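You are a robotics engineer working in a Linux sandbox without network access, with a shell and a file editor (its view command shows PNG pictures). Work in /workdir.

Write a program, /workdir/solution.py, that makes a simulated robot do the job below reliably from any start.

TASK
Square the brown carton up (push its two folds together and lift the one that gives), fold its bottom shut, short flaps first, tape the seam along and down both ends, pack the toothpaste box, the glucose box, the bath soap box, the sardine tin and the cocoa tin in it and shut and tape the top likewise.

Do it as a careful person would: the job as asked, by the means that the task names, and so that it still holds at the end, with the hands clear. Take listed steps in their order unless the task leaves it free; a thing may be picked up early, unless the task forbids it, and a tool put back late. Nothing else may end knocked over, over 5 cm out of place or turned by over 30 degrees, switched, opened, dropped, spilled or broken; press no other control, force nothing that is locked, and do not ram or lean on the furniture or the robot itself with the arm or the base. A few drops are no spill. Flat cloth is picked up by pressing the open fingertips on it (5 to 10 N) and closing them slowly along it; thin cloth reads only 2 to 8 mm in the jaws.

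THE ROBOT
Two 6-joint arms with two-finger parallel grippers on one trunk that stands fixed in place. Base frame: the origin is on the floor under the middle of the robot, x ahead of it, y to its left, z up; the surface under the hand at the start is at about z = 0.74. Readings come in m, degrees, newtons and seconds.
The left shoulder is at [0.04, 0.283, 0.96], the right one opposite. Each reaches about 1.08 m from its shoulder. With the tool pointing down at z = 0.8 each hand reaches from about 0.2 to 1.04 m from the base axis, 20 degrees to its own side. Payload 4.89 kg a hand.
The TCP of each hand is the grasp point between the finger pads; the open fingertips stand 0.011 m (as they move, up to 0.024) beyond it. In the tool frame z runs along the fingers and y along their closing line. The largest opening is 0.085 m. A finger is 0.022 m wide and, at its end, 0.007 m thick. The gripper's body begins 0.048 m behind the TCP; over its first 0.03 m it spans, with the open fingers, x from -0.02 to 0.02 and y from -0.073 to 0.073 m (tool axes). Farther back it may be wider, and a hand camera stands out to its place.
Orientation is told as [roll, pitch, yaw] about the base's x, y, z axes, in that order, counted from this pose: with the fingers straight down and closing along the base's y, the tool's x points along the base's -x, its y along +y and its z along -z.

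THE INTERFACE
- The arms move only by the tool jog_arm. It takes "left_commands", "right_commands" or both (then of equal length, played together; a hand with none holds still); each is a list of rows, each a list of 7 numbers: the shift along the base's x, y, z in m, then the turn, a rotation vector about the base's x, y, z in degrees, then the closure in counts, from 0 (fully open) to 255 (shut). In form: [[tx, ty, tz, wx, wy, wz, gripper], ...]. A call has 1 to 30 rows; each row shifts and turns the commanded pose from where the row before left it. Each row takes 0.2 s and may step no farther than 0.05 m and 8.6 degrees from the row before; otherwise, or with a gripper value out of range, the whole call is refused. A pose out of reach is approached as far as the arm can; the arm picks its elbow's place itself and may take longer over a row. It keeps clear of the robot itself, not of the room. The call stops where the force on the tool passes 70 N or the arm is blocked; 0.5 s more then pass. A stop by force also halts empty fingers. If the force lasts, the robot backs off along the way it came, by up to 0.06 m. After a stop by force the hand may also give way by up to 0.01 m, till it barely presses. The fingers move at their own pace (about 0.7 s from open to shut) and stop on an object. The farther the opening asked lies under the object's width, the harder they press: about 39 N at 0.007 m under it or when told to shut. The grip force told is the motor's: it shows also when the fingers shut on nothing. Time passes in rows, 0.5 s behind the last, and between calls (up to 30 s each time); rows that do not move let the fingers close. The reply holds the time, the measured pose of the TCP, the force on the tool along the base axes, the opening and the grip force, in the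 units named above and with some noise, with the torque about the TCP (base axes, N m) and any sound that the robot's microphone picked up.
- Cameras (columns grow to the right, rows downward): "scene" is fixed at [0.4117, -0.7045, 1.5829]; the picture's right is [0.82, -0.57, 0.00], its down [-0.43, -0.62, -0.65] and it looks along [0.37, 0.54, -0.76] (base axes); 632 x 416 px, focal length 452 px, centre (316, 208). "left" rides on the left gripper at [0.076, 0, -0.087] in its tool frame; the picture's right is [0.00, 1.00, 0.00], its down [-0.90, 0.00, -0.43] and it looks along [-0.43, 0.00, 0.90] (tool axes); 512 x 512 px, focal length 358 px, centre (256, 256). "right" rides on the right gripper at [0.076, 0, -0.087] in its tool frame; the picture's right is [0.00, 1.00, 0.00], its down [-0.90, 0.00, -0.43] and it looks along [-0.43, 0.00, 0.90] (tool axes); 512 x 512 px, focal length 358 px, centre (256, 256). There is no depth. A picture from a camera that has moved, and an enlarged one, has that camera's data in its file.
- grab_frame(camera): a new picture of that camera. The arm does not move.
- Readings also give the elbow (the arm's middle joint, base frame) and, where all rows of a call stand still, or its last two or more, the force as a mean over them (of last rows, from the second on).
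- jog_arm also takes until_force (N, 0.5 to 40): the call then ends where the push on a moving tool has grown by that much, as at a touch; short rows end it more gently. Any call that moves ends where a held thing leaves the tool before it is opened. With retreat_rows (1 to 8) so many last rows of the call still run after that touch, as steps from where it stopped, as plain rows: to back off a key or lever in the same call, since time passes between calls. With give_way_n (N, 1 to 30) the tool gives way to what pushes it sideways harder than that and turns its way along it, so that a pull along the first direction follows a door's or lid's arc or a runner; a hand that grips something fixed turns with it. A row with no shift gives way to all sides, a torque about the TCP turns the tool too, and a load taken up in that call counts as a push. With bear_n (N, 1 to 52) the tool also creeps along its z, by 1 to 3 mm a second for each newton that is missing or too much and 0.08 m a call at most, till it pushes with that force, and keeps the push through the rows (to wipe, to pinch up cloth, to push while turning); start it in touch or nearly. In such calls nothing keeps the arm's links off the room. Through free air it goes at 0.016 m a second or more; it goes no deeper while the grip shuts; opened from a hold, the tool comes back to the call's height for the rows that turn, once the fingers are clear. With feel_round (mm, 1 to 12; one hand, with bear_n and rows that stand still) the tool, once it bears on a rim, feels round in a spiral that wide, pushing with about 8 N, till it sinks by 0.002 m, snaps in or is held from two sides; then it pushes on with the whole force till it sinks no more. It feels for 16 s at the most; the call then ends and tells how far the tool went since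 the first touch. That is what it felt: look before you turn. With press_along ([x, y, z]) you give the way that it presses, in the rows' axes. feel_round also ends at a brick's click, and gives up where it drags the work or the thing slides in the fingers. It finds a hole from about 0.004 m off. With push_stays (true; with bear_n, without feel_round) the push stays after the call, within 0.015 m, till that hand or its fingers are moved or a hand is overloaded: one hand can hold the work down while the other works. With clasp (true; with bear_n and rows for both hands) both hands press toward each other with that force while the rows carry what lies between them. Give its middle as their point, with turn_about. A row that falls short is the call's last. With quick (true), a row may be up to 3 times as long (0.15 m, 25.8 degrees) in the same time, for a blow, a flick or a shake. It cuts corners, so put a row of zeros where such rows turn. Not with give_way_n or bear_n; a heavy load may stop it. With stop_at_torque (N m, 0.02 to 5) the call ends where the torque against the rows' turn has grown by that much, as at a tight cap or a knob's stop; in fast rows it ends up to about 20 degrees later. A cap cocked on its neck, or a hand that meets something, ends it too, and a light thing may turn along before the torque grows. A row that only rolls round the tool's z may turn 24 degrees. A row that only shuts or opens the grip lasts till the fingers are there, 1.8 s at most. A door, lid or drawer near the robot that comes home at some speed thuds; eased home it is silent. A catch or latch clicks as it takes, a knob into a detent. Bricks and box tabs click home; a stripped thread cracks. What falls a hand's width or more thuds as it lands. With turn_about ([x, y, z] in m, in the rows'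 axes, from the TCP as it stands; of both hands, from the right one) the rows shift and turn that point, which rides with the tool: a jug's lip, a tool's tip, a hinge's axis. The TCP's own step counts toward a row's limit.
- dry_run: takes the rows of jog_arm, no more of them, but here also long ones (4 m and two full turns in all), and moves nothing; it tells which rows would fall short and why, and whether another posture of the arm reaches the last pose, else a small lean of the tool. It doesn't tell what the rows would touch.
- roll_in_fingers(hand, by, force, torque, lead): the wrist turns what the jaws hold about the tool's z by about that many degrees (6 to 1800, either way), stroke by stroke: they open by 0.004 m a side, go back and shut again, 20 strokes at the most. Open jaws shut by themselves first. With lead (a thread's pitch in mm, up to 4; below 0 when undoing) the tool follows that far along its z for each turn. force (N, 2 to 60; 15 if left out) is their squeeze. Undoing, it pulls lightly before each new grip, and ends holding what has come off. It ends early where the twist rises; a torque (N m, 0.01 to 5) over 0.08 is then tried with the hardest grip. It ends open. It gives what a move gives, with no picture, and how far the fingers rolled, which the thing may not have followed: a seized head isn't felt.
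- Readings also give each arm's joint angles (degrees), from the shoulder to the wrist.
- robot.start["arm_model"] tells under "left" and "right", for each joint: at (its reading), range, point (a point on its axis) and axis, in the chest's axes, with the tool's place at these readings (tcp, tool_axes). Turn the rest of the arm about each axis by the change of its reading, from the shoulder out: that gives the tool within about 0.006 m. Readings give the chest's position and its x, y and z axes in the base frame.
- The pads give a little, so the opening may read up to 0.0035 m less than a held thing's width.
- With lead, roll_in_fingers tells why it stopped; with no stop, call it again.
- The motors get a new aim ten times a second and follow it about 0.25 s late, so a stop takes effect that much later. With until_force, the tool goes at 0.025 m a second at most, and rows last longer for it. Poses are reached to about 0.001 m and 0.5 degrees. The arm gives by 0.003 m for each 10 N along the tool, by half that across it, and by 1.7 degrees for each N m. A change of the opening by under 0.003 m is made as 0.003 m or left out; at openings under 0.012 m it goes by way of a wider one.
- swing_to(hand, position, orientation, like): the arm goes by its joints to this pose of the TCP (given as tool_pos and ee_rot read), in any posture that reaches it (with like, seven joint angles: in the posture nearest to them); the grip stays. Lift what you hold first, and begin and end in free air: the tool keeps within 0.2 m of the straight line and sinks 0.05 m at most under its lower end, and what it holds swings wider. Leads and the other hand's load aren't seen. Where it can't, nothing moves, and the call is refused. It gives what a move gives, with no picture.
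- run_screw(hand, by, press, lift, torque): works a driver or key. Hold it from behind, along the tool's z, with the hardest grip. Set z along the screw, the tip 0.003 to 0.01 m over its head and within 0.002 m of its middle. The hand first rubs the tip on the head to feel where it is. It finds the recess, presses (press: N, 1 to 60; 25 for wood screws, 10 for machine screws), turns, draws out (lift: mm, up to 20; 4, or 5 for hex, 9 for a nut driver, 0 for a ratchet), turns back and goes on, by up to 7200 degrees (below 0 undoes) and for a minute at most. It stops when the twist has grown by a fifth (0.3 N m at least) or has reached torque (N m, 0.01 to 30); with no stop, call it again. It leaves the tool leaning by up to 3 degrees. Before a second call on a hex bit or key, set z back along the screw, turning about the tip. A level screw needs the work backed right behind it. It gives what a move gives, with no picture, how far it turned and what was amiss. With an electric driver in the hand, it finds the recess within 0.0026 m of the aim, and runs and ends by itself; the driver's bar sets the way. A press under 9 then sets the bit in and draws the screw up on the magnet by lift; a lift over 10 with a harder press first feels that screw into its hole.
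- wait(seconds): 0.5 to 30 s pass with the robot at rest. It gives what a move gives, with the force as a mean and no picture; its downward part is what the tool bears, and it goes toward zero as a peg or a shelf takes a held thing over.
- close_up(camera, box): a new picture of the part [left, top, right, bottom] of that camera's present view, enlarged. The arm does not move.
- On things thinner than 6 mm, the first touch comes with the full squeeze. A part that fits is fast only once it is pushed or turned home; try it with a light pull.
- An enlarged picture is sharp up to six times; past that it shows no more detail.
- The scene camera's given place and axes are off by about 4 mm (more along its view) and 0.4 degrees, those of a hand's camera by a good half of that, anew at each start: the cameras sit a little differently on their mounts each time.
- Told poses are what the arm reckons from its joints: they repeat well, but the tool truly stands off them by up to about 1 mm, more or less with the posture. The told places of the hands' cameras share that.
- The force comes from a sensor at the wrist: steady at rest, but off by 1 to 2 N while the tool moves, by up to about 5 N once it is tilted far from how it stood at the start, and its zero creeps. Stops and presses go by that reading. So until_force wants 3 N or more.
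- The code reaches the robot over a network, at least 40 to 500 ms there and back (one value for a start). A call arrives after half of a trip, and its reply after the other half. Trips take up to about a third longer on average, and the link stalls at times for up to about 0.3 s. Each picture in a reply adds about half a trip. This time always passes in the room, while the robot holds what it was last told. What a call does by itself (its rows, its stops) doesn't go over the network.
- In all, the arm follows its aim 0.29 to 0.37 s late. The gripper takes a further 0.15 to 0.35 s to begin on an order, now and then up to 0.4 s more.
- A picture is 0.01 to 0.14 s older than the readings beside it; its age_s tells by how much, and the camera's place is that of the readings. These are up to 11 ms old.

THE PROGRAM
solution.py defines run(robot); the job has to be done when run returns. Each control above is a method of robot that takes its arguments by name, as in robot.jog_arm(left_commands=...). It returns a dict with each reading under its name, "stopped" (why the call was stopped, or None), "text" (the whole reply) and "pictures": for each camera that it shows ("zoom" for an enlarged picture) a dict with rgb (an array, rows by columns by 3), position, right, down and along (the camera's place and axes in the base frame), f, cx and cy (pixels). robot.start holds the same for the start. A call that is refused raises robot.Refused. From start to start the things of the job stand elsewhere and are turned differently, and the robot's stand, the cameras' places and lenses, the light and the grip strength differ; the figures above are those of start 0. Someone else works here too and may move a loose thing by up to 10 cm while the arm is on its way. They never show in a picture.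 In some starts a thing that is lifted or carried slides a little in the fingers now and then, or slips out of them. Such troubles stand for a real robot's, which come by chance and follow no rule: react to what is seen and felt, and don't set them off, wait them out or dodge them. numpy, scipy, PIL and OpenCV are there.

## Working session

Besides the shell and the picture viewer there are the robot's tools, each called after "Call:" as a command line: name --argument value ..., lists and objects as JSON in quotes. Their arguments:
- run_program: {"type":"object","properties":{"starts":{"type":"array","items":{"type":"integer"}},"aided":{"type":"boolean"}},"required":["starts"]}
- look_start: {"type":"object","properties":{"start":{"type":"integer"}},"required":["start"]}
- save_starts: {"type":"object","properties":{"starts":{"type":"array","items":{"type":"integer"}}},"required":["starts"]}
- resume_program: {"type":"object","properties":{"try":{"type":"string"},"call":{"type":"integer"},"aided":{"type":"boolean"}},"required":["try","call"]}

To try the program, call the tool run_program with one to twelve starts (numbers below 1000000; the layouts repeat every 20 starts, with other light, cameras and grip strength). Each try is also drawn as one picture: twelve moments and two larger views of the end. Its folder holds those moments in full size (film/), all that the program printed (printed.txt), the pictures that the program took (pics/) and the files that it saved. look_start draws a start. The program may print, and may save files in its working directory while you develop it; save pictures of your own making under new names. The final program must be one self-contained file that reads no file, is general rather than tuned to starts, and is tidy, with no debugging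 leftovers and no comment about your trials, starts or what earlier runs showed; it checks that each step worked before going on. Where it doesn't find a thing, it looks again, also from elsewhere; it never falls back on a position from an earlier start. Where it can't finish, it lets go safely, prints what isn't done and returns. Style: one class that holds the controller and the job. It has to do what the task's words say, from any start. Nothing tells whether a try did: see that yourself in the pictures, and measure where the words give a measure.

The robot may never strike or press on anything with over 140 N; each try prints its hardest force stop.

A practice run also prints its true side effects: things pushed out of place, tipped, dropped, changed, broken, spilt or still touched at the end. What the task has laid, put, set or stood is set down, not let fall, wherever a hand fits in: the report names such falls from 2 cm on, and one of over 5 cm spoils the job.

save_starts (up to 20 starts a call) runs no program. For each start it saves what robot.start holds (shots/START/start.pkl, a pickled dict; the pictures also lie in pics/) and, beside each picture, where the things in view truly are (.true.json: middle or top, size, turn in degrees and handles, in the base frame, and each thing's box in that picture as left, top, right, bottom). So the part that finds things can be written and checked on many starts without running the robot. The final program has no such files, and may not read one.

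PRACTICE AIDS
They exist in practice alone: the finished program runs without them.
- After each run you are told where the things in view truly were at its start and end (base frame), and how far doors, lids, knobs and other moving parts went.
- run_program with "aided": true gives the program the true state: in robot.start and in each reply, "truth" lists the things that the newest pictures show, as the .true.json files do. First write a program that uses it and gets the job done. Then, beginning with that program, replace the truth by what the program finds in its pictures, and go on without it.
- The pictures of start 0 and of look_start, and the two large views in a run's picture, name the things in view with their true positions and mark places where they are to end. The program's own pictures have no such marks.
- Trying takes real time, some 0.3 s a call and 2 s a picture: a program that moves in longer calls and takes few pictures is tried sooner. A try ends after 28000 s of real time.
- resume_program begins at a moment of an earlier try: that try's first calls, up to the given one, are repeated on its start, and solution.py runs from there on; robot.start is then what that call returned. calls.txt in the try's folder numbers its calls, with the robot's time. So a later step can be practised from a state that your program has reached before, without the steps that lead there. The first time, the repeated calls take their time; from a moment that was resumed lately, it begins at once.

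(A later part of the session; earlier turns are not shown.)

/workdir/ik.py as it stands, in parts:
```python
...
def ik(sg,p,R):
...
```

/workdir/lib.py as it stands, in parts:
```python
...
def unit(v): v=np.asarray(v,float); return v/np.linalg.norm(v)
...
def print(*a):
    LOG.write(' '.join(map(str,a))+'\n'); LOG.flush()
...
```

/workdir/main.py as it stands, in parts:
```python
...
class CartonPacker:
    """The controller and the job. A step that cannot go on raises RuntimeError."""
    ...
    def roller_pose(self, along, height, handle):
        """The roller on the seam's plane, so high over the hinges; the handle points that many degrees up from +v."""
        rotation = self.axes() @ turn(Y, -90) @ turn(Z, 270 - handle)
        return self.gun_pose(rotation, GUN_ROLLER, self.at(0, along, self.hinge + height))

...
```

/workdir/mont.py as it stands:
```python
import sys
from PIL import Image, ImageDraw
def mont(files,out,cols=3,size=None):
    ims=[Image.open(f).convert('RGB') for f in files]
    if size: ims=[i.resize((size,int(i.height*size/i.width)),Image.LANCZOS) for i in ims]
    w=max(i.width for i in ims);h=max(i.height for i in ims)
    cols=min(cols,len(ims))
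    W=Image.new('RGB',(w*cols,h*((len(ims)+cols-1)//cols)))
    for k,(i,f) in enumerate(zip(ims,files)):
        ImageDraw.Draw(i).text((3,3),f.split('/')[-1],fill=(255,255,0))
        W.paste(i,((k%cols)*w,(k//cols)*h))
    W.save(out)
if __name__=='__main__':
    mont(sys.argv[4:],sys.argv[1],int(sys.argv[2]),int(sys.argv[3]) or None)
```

```bash
cd /workdir; cat > tmp/b1.py <<'E'
import sys; sys.path.insert(0,'.')
from main import *
import ik as K
np.set_printoptions(precision=3,suppress=True,linewidth=200)
j=CartonPacker.__new__(CartonPacker); j.sag=0; j.hinge=.104
def show(tag,p,R):
    sg=-1; B=np.array([.06,sg*.42,.96]); z=R[:,2]; W=p-.242*z; d=W-B; r=np.hypot(*d[:2])
    ph=np.arctan2(d[1],d[0])+sg*np.arcsin(min(1,.1333/r)); D=np.array([np.cos(ph),np.sin(ph),0]); L=sg*np.array([D[1],-D[0],0])
    A=sg*K.unit(np.cross(L,z)); w2=W-.0997*A; w1=w2-.1333*L
    print(tag,'tcp',p,'W',W,'w2',w2,'w1',w1,K.ik(-1,p,R)[0].round())
for p,yaw in(((.436,.040,.919),20),((.452,.055,.909),22),((.458,.054,.904),19),((.481,.070,.890),19)):
    j.carton=np.array([0,0,yaw]); show('obs',np.array(p),j.roller_pose(0,0,20)[1])
for c in([.556,-.234,20],[.574,-.21,20],[.59,-.2,20],[.556,-.234,15]):
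  j.carton=np.array(c)
  for st in((.136,-.008,20),(.136,-.034,20),(.136,-.034,26),(.136,-.06,20),(.136,-.06,32),(.136,-.06,41),(.136,-.06,50),(.186,-.06,62)): show(f'{c[0]} {st}',*j.roller_pose(*st)[:2])
E
python3 tmp/b1.py; python3 mont.py tmp/m.png 2 640 runs/026_start22/film/{00,01,10,11}*
```

```text
obs tcp [0.436 0.04  0.919] W [0.197 0.055 0.954] w2 [0.181 0.03  0.859] w1 [ 0.295 -0.04   0.859] [ 58.  50. 112. 235. 151. -57.]
obs tcp [0.452 0.055 0.909] W [0.213 0.062 0.944] w2 [0.198 0.039 0.848] w1 [ 0.31  -0.033  0.848] [ 57.  52. 109. 236. 148. -58.]
obs tcp [0.458 0.054 0.904] W [0.219 0.073 0.939] w2 [0.203 0.049 0.844] w1 [ 0.315 -0.024  0.844] [ 57.  53. 107. 233. 151. -57.]
obs tcp [0.481 0.07  0.89 ] W [0.242 0.089 0.925] w2 [0.226 0.066 0.829] w1 [ 0.337 -0.009  0.829] [ 56.  56. 102. 232. 150. -57.]
0.556 (0.136, -0.008, 20) tcp [0.443 0.041 0.93 ] W [0.205 0.056 0.965] w2 [0.189 0.032 0.87 ] w1 [ 0.302 -0.04   0.87 ] [ 58.  49. 112. 234. 150. -57.]
0.556 (0.136, -0.034, 20) tcp [0.443 0.041 0.904] W [0.205 0.056 0.939] w2 [0.189 0.032 0.844] w1 [ 0.302 -0.04   0.844] [ 58.  52. 111. 236. 150. -57.]
0.556 (0.136, -0.034, 26) tcp [0.447 0.031 0.921] W [0.21  0.042 0.965] w2 [0.191 0.014 0.872] w1 [ 0.301 -0.06   0.872] [ 56.  48. 115. 232. 147. -49.]
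0.556 (0.136, -0.06, 20) tcp [0.443 0.041 0.878] W [0.205 0.056 0.913] w2 [0.189 0.032 0.818] w1 [ 0.302 -0.04   0.818] [ 58.  56. 109. 239. 150. -57.]
0.556 (0.136, -0.06, 32) tcp [0.451 0.019 0.91 ] W [0.216 0.026 0.964] w2 [ 0.194 -0.005  0.872] w1 [ 0.302 -0.083  0.872] [ 54.  47. 118. 232. 144. -42.]
0.556 (0.136, -0.06, 41) tcp [ 0.459 -0.001  0.93 ] W [ 0.226 -0.003  0.997] w2 [ 0.2   -0.035  0.906] w1 [ 0.304 -0.119  0.906] [ 51.  41. 123. 229. 138. -33.]
0.556 (0.136, -0.06, 50) tcp [ 0.467 -0.024  0.946] W [ 0.238 -0.037  1.024] w2 [ 0.209 -0.068  0.934] w1 [ 0.306 -0.159  0.934] [ 47.  35. 128. 228. 130. -26.]
0.556 (0.186, -0.06, 62) tcp [ 0.462 -0.01   0.962] W [ 0.24  -0.04   1.052] w2 [ 0.208 -0.073  0.963] w1 [ 0.304 -0.165  0.963] [ 46.  30. 129. 222. 125. -14.]
0.574 (0.136, -0.008, 20) tcp [0.461 0.065 0.93 ] W [0.223 0.08  0.965] w2 [0.207 0.056 0.87 ] w1 [ 0.319 -0.016  0.87 ] [ 57.  50. 107. 230. 150. -57.]
0.574 (0.136, -0.034, 20) tcp [0.461 0.065 0.904] W [0.223 0.08  0.939] w2 [0.207 0.056 0.844] w1 [ 0.319 -0.016  0.844] [ 57.  54. 106. 233. 150. -57.]
0.574 (0.136, -0.034, 26) tcp [0.465 0.055 0.921] W [0.228 0.066 0.965] w2 [0.209 0.038 0.872] w1 [ 0.319 -0.037  0.872] [ 56.  49. 110. 229. 147. -49.]
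0.574 (0.136, -0.06, 20) tcp [0.461 0.065 0.878] W [0.223 0.08  0.913] w2 [0.207 0.056 0.818] w1 [ 0.319 -0.016  0.818] [ 57.  57. 105. 235. 150. -57.]
0.574 (0.136, -0.06, 32) tcp [0.469 0.043 0.91 ] W [0.234 0.05  0.964] w2 [0.212 0.019 0.872] w1 [ 0.32  -0.059  0.872] [ 54.  48. 113. 229. 144. -42.]
0.574 (0.136, -0.06, 41) tcp [0.477 0.023 0.93 ] W [0.244 0.021 0.997] w2 [ 0.218 -0.011  0.906] w1 [ 0.322 -0.095  0.906] [ 51.  42. 118. 226. 138. -33.]
0.574 (0.136, -0.06, 50) tcp [0.485 0.    0.946] W [ 0.256 -0.013  1.024] w2 [ 0.227 -0.044  0.934] w1 [ 0.325 -0.135  0.934] [ 47.  36. 123. 224. 131. -26.]
0.574 (0.186, -0.06, 62) tcp [0.48  0.014 0.962] W [ 0.258 -0.016  1.052] w2 [ 0.226 -0.049  0.963] w1 [ 0.323 -0.141  0.963] [ 47.  32. 124. 219. 126. -14.]
0.59 (0.136, -0.008, 20) tcp [0.477 0.075 0.93 ] W [0.239 0.09  0.965] w2 [0.223 0.067 0.87 ] w1 [ 0.334 -0.007  0.87 ] [ 56.  51. 104. 229. 149. -58.]
0.59 (0.136, -0.034, 20) tcp [0.477 0.075 0.904] W [0.239 0.09  0.939] w2 [0.223 0.067 0.844] w1 [ 0.334 -0.007  0.844] [ 56.  55. 103. 231. 149. -58.]
0.59 (0.136, -0.034, 26) tcp [0.481 0.065 0.921] W [0.244 0.076 0.965] w2 [0.225 0.049 0.871] w1 [ 0.334 -0.027  0.871] [ 55.  50. 107. 228. 146. -50.]
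0.59 (0.136, -0.06, 20) tcp [0.477 0.075 0.878] W [0.239 0.09  0.913] w2 [0.223 0.067 0.818] w1 [ 0.334 -0.007  0.818] [ 56.  58. 102. 233. 149. -58.]
0.59 (0.136, -0.06, 32) tcp [0.485 0.053 0.91 ] W [0.25  0.06  0.964] w2 [0.228 0.03  0.871] w1 [ 0.335 -0.049  0.871] [ 53.  49. 110. 227. 143. -43.]
0.59 (0.136, -0.06, 41) tcp [0.493 0.033 0.93 ] W [0.26  0.031 0.997] w2 [ 0.234 -0.001  0.906] w1 [ 0.337 -0.086  0.906] [ 50.  43. 115. 224. 137. -34.]
0.59 (0.136, -0.06, 50) tcp [0.501 0.01  0.946] W [ 0.272 -0.003  1.024] w2 [ 0.243 -0.033  0.934] w1 [ 0.34  -0.125  0.934] [ 46.  37. 120. 223. 130. -26.]
0.59 (0.186, -0.06, 62) tcp [0.496 0.024 0.962] W [ 0.274 -0.006  1.052] w2 [ 0.242 -0.039  0.963] w1 [ 0.338 -0.131  0.963] [ 46.  33. 121. 217. 125. -14.]
0.556 (0.136, -0.008, 20) tcp [0.468 0.05  0.93 ] W [0.231 0.086 0.965] w2 [0.213 0.058 0.871] w1 [ 0.325 -0.015  0.871] [ 57.  50. 106. 227. 154. -54.]
0.556 (0.136, -0.034, 20) tcp [0.468 0.05  0.904] W [0.231 0.086 0.939] w2 [0.213 0.058 0.845] w1 [ 0.325 -0.015  0.845] [ 57.  54. 105. 230. 154. -54.]
0.556 (0.136, -0.034, 26) tcp [0.471 0.039 0.921] W [0.235 0.071 0.965] w2 [0.213 0.04  0.873] w1 [ 0.323 -0.036  0.873] [ 56.  49. 109. 226. 151. -46.]
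0.556 (0.136, -0.06, 20) tcp [0.468 0.05  0.878] W [0.231 0.086 0.913] w2 [0.213 0.058 0.819] w1 [ 0.325 -0.015  0.819] [ 57.  57. 104. 232. 154. -54.]
0.556 (0.136, -0.06, 32) tcp [0.474 0.027 0.91 ] W [0.24  0.054 0.964] w2 [0.215 0.02  0.874] w1 [ 0.323 -0.058  0.874] [ 54.  48. 112. 225. 148. -39.]
0.556 (0.136, -0.06, 41) tcp [0.479 0.007 0.93 ] W [0.248 0.025 0.997] w2 [ 0.219 -0.011  0.908] w1 [ 0.323 -0.094  0.908] [ 51.  42. 118. 223. 142. -30.]
0.556 (0.136, -0.06, 50) tcp [ 0.486 -0.017  0.946] W [ 0.257 -0.01   1.024] w2 [ 0.226 -0.044  0.936] w1 [ 0.324 -0.134  0.936] [ 47.  36. 123. 222. 136. -22.]
0.556 (0.186, -0.06, 62) tcp [ 0.482 -0.003  0.962] W [ 0.258 -0.013  1.052] w2 [ 0.224 -0.049  0.965] w1 [ 0.322 -0.14   0.965] [ 47.  31. 124. 216. 130. -10.]
```

View /workdir/tmp/m.png

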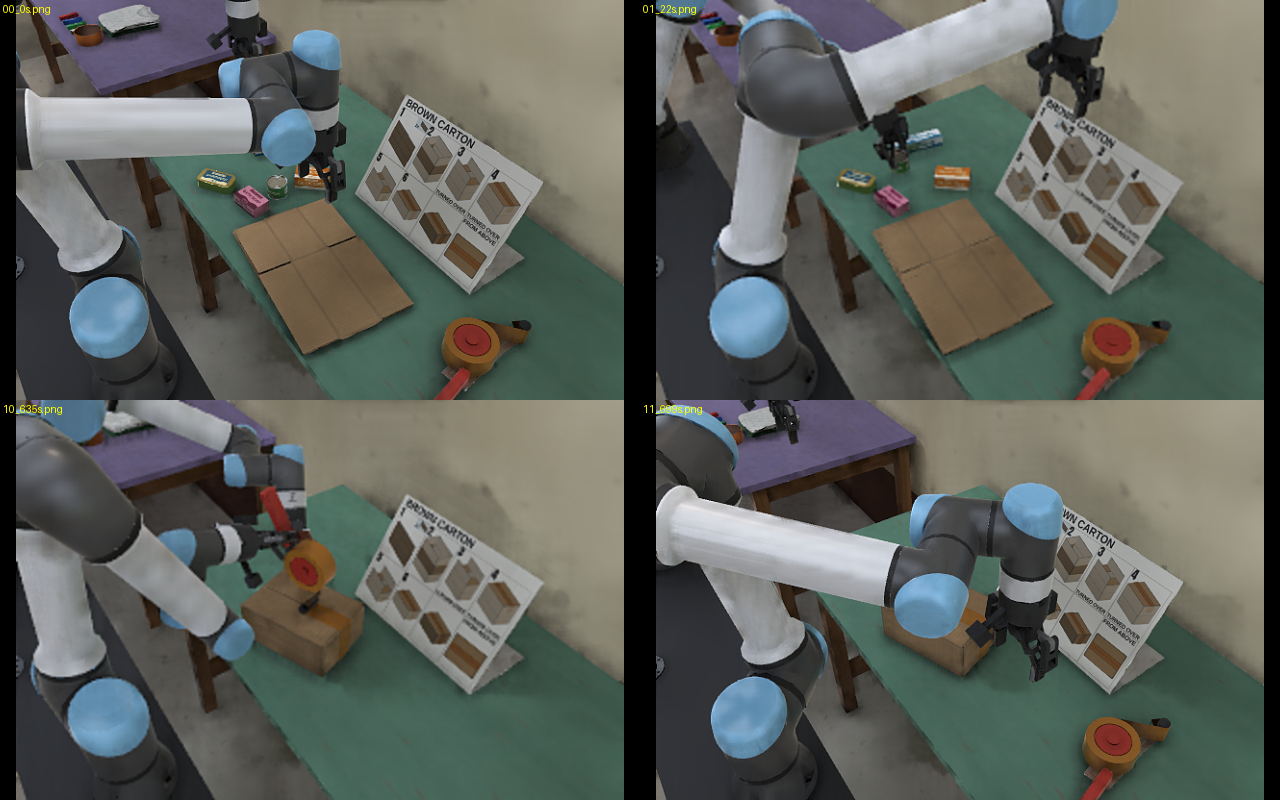

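```bash
cd /workdir; ls; wc -l src/*.py
```

```text
__pycache__
data.py
dev.py
e1.py
e10.py
e11.py
e12.py
e2.py
e3.py
e4.py
e5.py
e6.py
e7.py
e8.py
e9.py
flaps.py
gaps.py
geo.py
ik.py
kin.py
layouts.py
lg.sh
lib.py
main.py
mk.sh
mock.py
mock2.py
mont.py
pics
res.py
rundata.py
runs
shots
show.sh
solution.py
src
src_v1
src_v2
start0
sub.py
tmp
vis.py
x_full.py
  163 src/a_head.py
  206 src/b_vision.py
  119 src/c_motion.py
  122 src/d_look.py
  199 src/e_carton.py
  162 src/f_tape.py
  250 src/g_goods.py
   99 src/h_job.py
    2 src/z_run.py
 1322 total
```

```bash
cd /workdir; cat src/a_head.py src/g_goods.py
```

```text
"""Square up a flat carton, tape its bottom, pack five goods in it and tape its top.

The carton's own axes are u (across the seam, away from the robot) and v (along the seam, to the left).
A place is (x, y, yaw) on the table. A tool pose is (position, rotation, opening).
"""
import contextlib
import re

import cv2
import numpy as np
from scipy import ndimage, optimize
from scipy.spatial import cKDTree
from scipy.spatial.transform import Rotation

X, Y, Z = np.eye(3)
TABLE = 0.74

# Robot
SIDE = {"left": 1, "right": -1}
ARM_BASE = {"left": np.array([0.06, 0.42]), "right": np.array([0.06, -0.42])}
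LOWEST_HEADING = -205.0
OPEN, SHUT = 0.085, 0.0
PAD_MIDDLE = 0.014
TRAVEL_HEIGHT = 1.08
STIFFNESS = 3000.0
# Where a hand looks over the table from: x, height and lean
LOOKOUTS = ((0.45, 1.24, 0), (0.68, 1.2, 5), (0.54, 1.14, 0), (0.75, 1.12, 5))
LOOKOUT_Y = {"left": 0.11, "right": -0.45}
CAMERA_IN_TOOL = {"position": np.array([0.076, 0, -0.087]), "right": Y,
                  "down": np.array([-0.902, 0, -0.431]), "along": np.array([-0.431, 0, 0.902])}

# Carton: half sizes between the middles of the walls, and heights over the table
HALF_U, HALF_V, CARD = 0.087, 0.122, 0.0035
FLAT_U, FLAT_V = 0.136, 0.205
HINGE = {"bottom": 0.187, "top": 0.104}
FLOOR, CEILING = 0.007, 0.098
HEIGHT = {"flat": 0.009, "lying": 0.177, "bottom open": 0.270, "bottom shut": 0.186,
          "lying taped": 0.177, "top open": 0.187, "top shut": 0.103}
WALL_MIDDLE = {"lying": 0.089, "bottom": 0.136, "top": 0.054}
SPRUNG_BACK = 37.0
WORK_YAW = 20.0

# Goods in packing order: size, u of the middle in the carton, and the v to try in turn
GOODS = {
    "toothpaste box": ((0.150, 0.040, 0.034), 0.0, (-0.026, 0.046)),
    "glucose box": ((0.095, 0.050, 0.040), 0.021, (0.046, -0.026)),
    "bath soap box": ((0.085, 0.052, 0.033), 0.021, (-0.024, 0.046, -0.046)),
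    "sardine tin": ((0.104, 0.056, 0.027), 0.021, (0.047, -0.024, -0.046)),
    "cocoa tin": ((0.054, 0.054, 0.044), 0.0, (-0.084, -0.089, 0.0)),
}
ROUND = "cocoa tin"
HAND_U = 0.021
# Heights of a good's underside while it is carried
CARRY_HEIGHT, OVER_RIM = 0.062, 0.222

# Tape gun lying on its side: x runs from the handle to the roller, z up from the table
GUN = "tape gun"
GUN_GRIP = np.array([-0.036, -0.0145, 0.028])
GUN_NOSE = np.array([0.155, -0.048, 0.0])
GUN_ROLLER = np.array([0.1415, -0.048, 0.029])
GUN_HUB = np.array([0.0365, 0.011, 0.053])
ROLLER_RADIUS, ROLL_RADIUS, HUB_RADIUS, HANDLE_WIDTH = 0.012, 0.054, 0.037, 0.022
TAPE_DOWN = 0.057
# The gun is carried nose down by this angle, so that its weight twists it less in the fingers
HANGING = 36.0


def turn(axis, degrees):
    return Rotation.from_rotvec(np.asarray(axis, float) * degrees, degrees=True).as_matrix()


def down(heading):
    """Tool rotation with the fingers straight down; at heading 0 the camera is on the robot's side."""
    return turn(Z, heading) @ np.diag([-1.0, 1.0, -1.0])


GUN_TO_TOOL = turn(Y, -25) @ down(180)


def wrap(degrees, period=360.0):
    return (degrees + period / 2) % period - period / 2


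def lean_and_heading(rotation):
    """Splits a tool rotation into a level rotation vector and a heading that the wrist can turn to."""
    axis = np.cross(-Z, rotation[:, 2])
    sine = np.linalg.norm(axis)
    lean = axis / max(sine, 1e-9) * np.degrees(np.arctan2(sine, -rotation[2, 2]))
    upright = turn(lean, -1.0) @ rotation
    heading = np.degrees(np.arctan2(-upright[1, 0], -upright[0, 0]))
    return np.array([lean[0], lean[1], (heading - LOWEST_HEADING) % 360 + LOWEST_HEADING])


def tip_length(opening):
    """How far the fingertips stand beyond the TCP."""
    return 0.011 + 0.0498 * (np.sqrt(1 - ((opening / 2 - 0.0045) / 0.0572) ** 2) - 0.747)


def touching(rotation, opening, point, normal, finger=0, gap=0.002):
    """The pose with one fingertip (1 or -1) or both (0) just off a surface at that point."""
    edges = (finger * opening / 2, finger * (opening / 2 + 0.007)) if finger else (-opening / 2, opening / 2)
    corners = np.array([[x, y, tip_length(opening)] for x in (-0.011, 0.011) for y in edges]) @ rotation.T
    middle = corners.mean(0)
    return point - middle + normal * (gap - ((corners - middle) @ normal).min()), rotation, opening


def shifted(pose, shift, opening=None):
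    return pose[0] + shift, pose[1], pose[2] if opening is None else opening


def backed(pose, distance, opening=None):
    return shifted(pose, -distance * pose[1][:, 2], opening)


def on_table(place, points):
    """Base coordinates of points given in the axes of a thing at that place."""
    return np.asarray(points, float) @ turn(Z, place[2]).T + [place[0], place[1], TABLE]


def rectangle(half_u, half_v, spacing=0.008):
    u = np.linspace(-half_u, half_u, int(2 * half_u / spacing) + 2)
    v = np.linspace(-half_v, half_v, int(2 * half_v / spacing) + 2)
    return np.array([(a, b, 0.0) for a in u for b in v if abs(a) == half_u or abs(b) == half_v])


def circle(centre, radius, count=24):
    angles = np.linspace(0, 2 * np.pi, count, endpoint=False)
    return np.asarray(centre, float) + radius * np.column_stack([np.cos(angles), np.sin(angles), 0 * angles])


def size_of(name, on_side):
    length, width, height = GOODS[name][0]
    return (length, height, width) if on_side else (length, width, height)


def footprint(name, on_side):
    """Points round a good or the tape gun, in its own axes."""
    if name == GUN:
        return np.vstack([circle(GUN_HUB, ROLL_RADIUS), circle(GUN_ROLLER, ROLLER_RADIUS, 8),
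                          rectangle(0.07, 0.011) + [-0.085, -0.0145, 0], rectangle(0.03, 0.02) + [0.1, -0.03, 0]])
    length, width, _ = size_of(name, on_side)
    return circle((0, 0, 0), width / 2) if name == ROUND and not on_side else rectangle(length / 2, width / 2)


def room(points, place, half_u, half_v, middle_u=0.0):
    """Least distance from the points to a rectangle at that place; below 0 if one lies in it."""
    if not len(points):
        return 1.0
    cosine, sine = np.cos(np.radians(place[2])), np.sin(np.radians(place[2]))
    x, y = points[:, 0] - place[0], points[:, 1] - place[1]
    u, v = np.abs(cosine * x + sine * y - middle_u) - half_u, np.abs(cosine * y - sine * x) - half_v
    return (np.hypot(np.maximum(u, 0), np.maximum(v, 0)) + np.minimum(np.maximum(u, v), 0)).min()


def reach(hand, point):
    return np.linalg.norm(np.asarray(point)[:2] - ARM_BASE[hand])


def apart(first, second, period=180.0):
    """How far two places differ, with a turn counted at 0.1 m from the middle."""
    return np.hypot(*(first[:2] - second[:2])) + 0.1 * abs(np.radians(wrap(first[2] - second[2], period)))



    # ---------------------------------------------------------------- goods

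    def size(self, name):
        return size_of(name, self.on_side[name])

    def is_round(self, name):
        return name == ROUND and not self.on_side[name]

    def outline(self, name, place=None):
        return on_table(self.places[name] if place is None else place, footprint(name, self.on_side[name]))[:, :2]

    def others(self, name):
        """Points of everything low on the table but that thing."""
        return np.vstack([self.fixed] + [self.outline(other) for other in self.places if other != name])

    def carton_zone(self, margin=0.0):
        half_u, half_v = (FLAT_U, FLAT_V) if self.stage == "flat" else (HALF_U, HALF_V)
        return self.carton, half_u + margin, half_v + margin

    def walls(self):
        return on_table(self.carton, rectangle(*self.carton_zone()[1:]))[:, :2]

    def grasp_pose(self, name, place, heading, lift=0.0, spare=0.0):
        """The left hand's pose on a good at that place, open by so much more than its width."""
        lean, ahead, height = (15, 0.0, 0.04) if name == ROUND else (0, HAND_U - GOODS[name][1], 0.026)
        point = on_table((place[0], place[1], heading), [ahead, 0, height + lift])
        return point, turn(Z, heading) @ turn(Y, -lean) @ down(0), self.size(name)[1] + spare if spare else SHUT

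    def hand_fits(self, name, place, heading, margin=0.008):
        """Whether the left hand reaches a good at that place with its body clear of all that is tall."""
        tall = self.fixed if self.stage == "flat" else np.vstack([self.fixed, self.walls()])
        point, rotation, _ = self.grasp_pose(name, place, heading)
        hand = (point[0], point[1], heading)
        return (reach("left", point - 0.242 * rotation[:, 2]) < 0.883 - margin and room(tall, hand, 0.054, 0.072) > margin
                and room(tall, hand, 0.08, 0.04, -0.07 if name == ROUND else -0.025) > margin)

    def choose_grasp(self, name, place, margin=0.008):
        """The heading and spare opening with which the left hand gets at a good, or None."""
        low = np.vstack([self.others(name), self.walls()])
        wanted = WORK_YAW - 90 * (name == ROUND)
        headings = np.arange(-150, 31, 15) if self.is_round(name) else wrap(place[2] + np.array([0, 180]))
        for spare in (0.022, 0.012):
            for heading in sorted(headings, key=lambda h: abs(h - wanted)):
                hand = (*self.grasp_pose(name, place, heading)[0][:2], heading)
                if (-170 < heading < 120 and self.hand_fits(name, place, heading, margin)
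                        and room(low, hand, 0.012, (self.size(name)[1] + spare) / 2 + 0.0075) > margin):
                    return heading, spare
        return None

    def spots(self, name):
        """Places on the table within the left hand's reach for a good as it is turned, the nearest first."""
        place = self.places[name]
        grid = [np.array([x, y, place[2]]) for x in np.arange(self.near_edge + 0.06, 0.9, 0.02)
                for y in np.arange(-0.2, self.left_edge - 0.05, 0.02) if 0.33 < reach("left", (x, y)) < 0.84]
        return sorted(grid, key=lambda spot: apart(spot, place))

    def free_place(self, name, keep_out, straight):
        """The nearest place on the table where a good is out of the way and can be taken again."""
        place, others = self.places[name], cKDTree(self.others(name))

        def clearances(spot):
            return np.array([others.query(self.outline(name, spot))[0].min(), room(spot[None], *self.carton_zone())])

        least = np.minimum(clearances(place) - 0.002, [0.004, 0.0 if self.stage == "flat" else 0.075])
        for goal in self.spots(name):
            points = self.outline(name, goal)
            if (points[:, 0].min() > self.near_edge + 0.015 and points[:, 1].max() < self.left_edge - 0.015
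                    and all(room(points, *zone) > 0.008 for zone in keep_out + [self.carton_zone(0.03)])
                    and others.query(np.vstack([points, goal[:2]]))[0].min() > (0.012 if straight else 0.03)
                    and self.choose_grasp(name, goal, 0.014)
                    and (not straight or all((clearances(spot) > least).all() for spot in np.linspace(place, goal, 12)))):
                return goal
        raise RuntimeError(f"there is no free place for the {name}")

    def lifting_place(self, name, heading):
        """Where a good is lifted to the carton's rim: over bare table, well inside its edges and in easy reach."""
        place, others = self.places[name], cKDTree(self.others(name))

        def cost(spot):
            inside = min(spot[0] - self.near_edge, self.left_edge - spot[1])
            clear = min(others.query(self.outline(name, spot))[0].min(), room(self.outline(name, spot), *self.carton_zone(0.06)))
            return (apart(spot, place) + 3 * max(0.0, 0.2 - inside) + 5 * max(0.0, 0.04 - clear)
                    + 10 * max(0.0, reach("left", spot) - 0.8))

        return next((spot for spot in sorted([place] + self.spots(name), key=cost)
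                     if all(self.hand_fits(name, between, heading) for between in np.linspace(place, spot, 8))), place)

    def approach_good(self, name):
        """Brings the left hand over a good and finds it from there; gives the grasp, or None if there is none."""
        for _ in range(4):
            place = self.places[name]
            grasp = self.choose_grasp(name, place)
            self.travel({"left": self.grasp_pose(name, place, grasp[0], 0.12, 0.03) if grasp else
                         backed(self.fingertip_pose(name, place, 0), 0.13, OPEN)}, height=0.9 if self.stage == "flat" else 1.02)
            self.find_thing(name, "left")
            if np.hypot(*(place - self.places[name])[:2]) < 0.02:
                again = self.choose_grasp(name, self.places[name])
                if not again or grasp and abs(again[0] - grasp[0]) < 40:
                    return again
        raise RuntimeError(f"the {name} does not stay where it is seen")

    def take_good(self, name, heading, spare):
        place = self.places[name]
        self.fly({"left": [self.grasp_pose(name, place, heading, self.size(name)[2], spare)]})
        if self.move({"left": [self.grasp_pose(name, place, heading, 0, spare)]}, guard=5):
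            raise RuntimeError(f"the fingers met something at the {name}")
        self.set_opening("left", SHUT)
        fitting = [on_side for on_side in (self.on_side[name], not self.on_side[name])
                   if abs(self.width("left") - size_of(name, on_side)[1]) < 0.0045]
        if not fitting:
            raise RuntimeError(f"the {name} is not properly in the fingers")
        self.on_side[name], self.taken["left"] = fitting[0], (name, heading)
        self.move({"left": [self.grasp_pose(name, place, heading, CARRY_HEIGHT)]}, step=0.02)

    def lower_good(self, name, place, heading, lowest, highest):
        """Lowers the held good till it rests and lets go; False, still holding it, if it lands too high or nowhere."""
        height = np.inf
        for _ in range(4):
            touched = self.move({"left": [self.grasp_pose(name, place, heading, lowest - 0.008)]}, guard=4)
            before, height = height, self.measured("left")[0][2] - self.grasp_pose(name, place, heading)[0][2]
            if not touched or height < lowest + 0.008 or before - height < 0.003:
                break
        if height > highest or not touched and height < lowest - 0.004:
            return False
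        self.aim["left"] = (*self.measured("left"), SHUT)
        self.set_opening("left", self.size(name)[1] + 0.008)
        return True

    def put_back(self):
        """Sets the held good down where it was taken."""
        name, heading = self.taken["left"]
        over = self.grasp_pose(name, self.places[name], heading, CARRY_HEIGHT)
        self.travel({"left": over}, height=over[0][2] + (0 if self.stage == "flat" else OVER_RIM - CARRY_HEIGHT))
        self.lower_good(name, self.places[name], heading, 0.0, CARRY_HEIGHT)

    def fingertip_pose(self, name, place, gap):
        """The left hand leaning toward its shoulder, with its shut fingertips over a good."""
        away = place[:2] - ARM_BASE["left"]
        rotation = turn(Z, np.degrees(np.arctan2(away[1], away[0]))) @ turn(Y, -35) @ down(0)
        return touching(rotation, SHUT, on_table(place, [0, 0, self.size(name)[2]]), Z, gap=gap)

    def move_good(self, name, keep_out, grasp):
        """Puts a good somewhere free: in the fingers if they get at it, else drawn along under a fingertip."""
        place, goal = self.places[name], self.free_place(name, keep_out if grasp else [], straight=not grasp)
        if grasp:
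            self.take_good(name, *grasp)
            self.move({"left": [self.grasp_pose(name, goal, grasp[0], lift) for lift in (CARRY_HEIGHT, 0.035)]}, step=0.035)
            if not self.lower_good(name, goal, grasp[0], 0.0, 0.022):
                raise RuntimeError(f"the {name} does not come to rest on the table")
        else:
            behind = place - 0.008 * (goal - place) / np.hypot(*(goal - place)[:2])
            self.fly({"left": [self.fingertip_pose(name, behind, gap) for gap in (0.04, 0.004)]}, step=0.03)
            self.press({"left": -Z}, 4.0, 0.025)
            self.move({"left": [shifted(self.aim["left"], [*(goal - place)[:2], 0])]}, step=0.012)
        self.places[name] = goal
        self.fly({"left": [shifted(self.aim["left"], 0.05 * Z), shifted(backed(self.aim["left"], 0.07), 0.05 * Z)]})

    def put_in(self, name):
        """Takes a good from the table and sets it down in the first of its places where the flaps will shut over it."""
        for _ in range(3):
            grasp = self.approach_good(name)
            if grasp:
                break
            self.move_good(name, [], None)
        else:
            raise RuntimeError(f"the hand does not get at the {name}")
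        spot = self.lifting_place(name, grasp[0])
        self.take_good(name, *grasp)
        self.move({"left": [self.grasp_pose(name, spot, grasp[0], lift) for lift in (CARRY_HEIGHT, OVER_RIM)]}, step=0.035)
        before = self.carton
        self.watch_carton("top open", 0.3, 0.3)
        self.carton = before if apart(before, self.carton) < 0.008 else self.carton
        heading = self.carton[2] - 90 * (name == ROUND)
        for v in GOODS[name][2]:
            place = self.at(GOODS[name][1], v, 0)
            self.fly({"left": [self.grasp_pose(name, place, heading, OVER_RIM)]})
            done = self.lower_good(name, place, heading, FLOOR, CEILING - self.size(name)[2])
            if done:
                del self.places[name]
            self.fly({"left": [self.grasp_pose(name, place, heading, OVER_RIM, 0.008 * done)]}, step=0.03)
            if done:
                return
        raise RuntimeError(f"the {name} does not go into the carton")

    # ---------------------------------------------------------------- making room

    def choose_work_place(self):
        """Where the carton is to stand: in reach of both hands, clear of the gun and with few goods in the way."""
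        gun, nearest = self.outline(GUN), max(self.near_edge + 0.135, 0.56)

        def cost(place):
            lacks = (reach("left", place) - 0.82, 0.02 - room(gun, place, 0.16, 0.19), 0.02 - room(self.fixed, place, 0.14, 0.13))
            crowd = sum(room(self.outline(name), place, 0.16, 0.19) < 0 for name in GOODS)
            return 100 * sum(max(0.0, lack) for lack in lacks) + crowd + 20 * abs(place[0] - 0.575) + 2 * abs(place[1] + 0.25)

        return min((np.array([nearest + ahead, y, WORK_YAW]) for ahead in (0, 0.005, 0.01, 0.015)
                    for y in np.arange(-0.3, -0.05, 0.01)), key=cost)

    @staticmethod
    def squaring_zones(start, goal):
        """Rectangles that the flat carton sweeps on its way to a place, and that the fingers need there."""
        swept = [(place, FLAT_U + 0.004, FLAT_V + 0.004) for place in np.linspace(start, goal, 4)[1:]]
        return swept + [(goal, FLAT_U + 0.004, FLAT_V + 0.014), (goal, 0.04, FLAT_V + 0.038)]

    def choose_squaring_place(self, in_the_way):
        """Where to square the carton up; it stays where it lies if it can."""
        start, gun = self.carton, self.outline(GUN)
        goods = [self.outline(name) for name in GOODS if name not in in_the_way]
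        kept = np.vstack([gun, self.fixed])

        def cost(place):
            zones = self.squaring_zones(start, place)
            corners = on_table(place, [[-0.06, -FLAT_V, 0], [-0.06, FLAT_V, 0]])
            lacks = (self.near_edge + 0.02 - corners[:, 0].min(), 0.5 - place[0],
                     reach("left", on_table(place, [0, FLAT_V - 0.03, 0])) - 0.85,
                     reach("right", on_table(place, [0, -FLAT_V, 0])) - 0.82,
                     0.04 - room(self.fixed, place, FLAT_U, HALF_V), *(-room(kept, *zone) for zone in zones))
            crowd = sum(any(room(points, *zone) < 0 for zone in zones) for points in goods)
            return 100 * sum(max(0.0, lack) for lack in lacks) + crowd + 0.5 * (apart(place, start) > 0) + 3 * apart(place, start)

        steps = np.arange(-8, 9) * 0.02
        return min((np.array([start[0] + dx, start[1] + dy, yaw]) for yaw in (start[2], start[2] / 2, 0.0)
                    for dx in steps for dy in steps), key=cost)

    def make_room(self):
        """Moves the goods that are in the carton's way, then the flat carton to where the hands have room."""
        self.work_place = self.choose_work_place()
        zones = [(self.work_place, 0.16, 0.19)]

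        def in_the_way():
            return [name for name in GOODS if any(room(self.outline(name), *zone) < 0 for zone in zones)]

        def confirm_carton():
            expected = self.carton
            self.find_carton("flat")
            if apart(expected, self.carton) > 0.03:
                raise RuntimeError("the carton is not where it should be")

        goal = self.choose_squaring_place(in_the_way())
        zones += self.squaring_zones(self.carton, goal)
        for _ in range(2 * len(GOODS)):
            if not in_the_way():
                break
            name = max(in_the_way(), key=lambda n: (bool(self.choose_grasp(n, self.places[n])), self.places[n][1]))
            self.move_good(name, zones, self.approach_good(name))
        if apart(self.carton, goal) > 0.004:
            confirm_carton()
            self.slide_flat(goal)
        confirm_carton()
```

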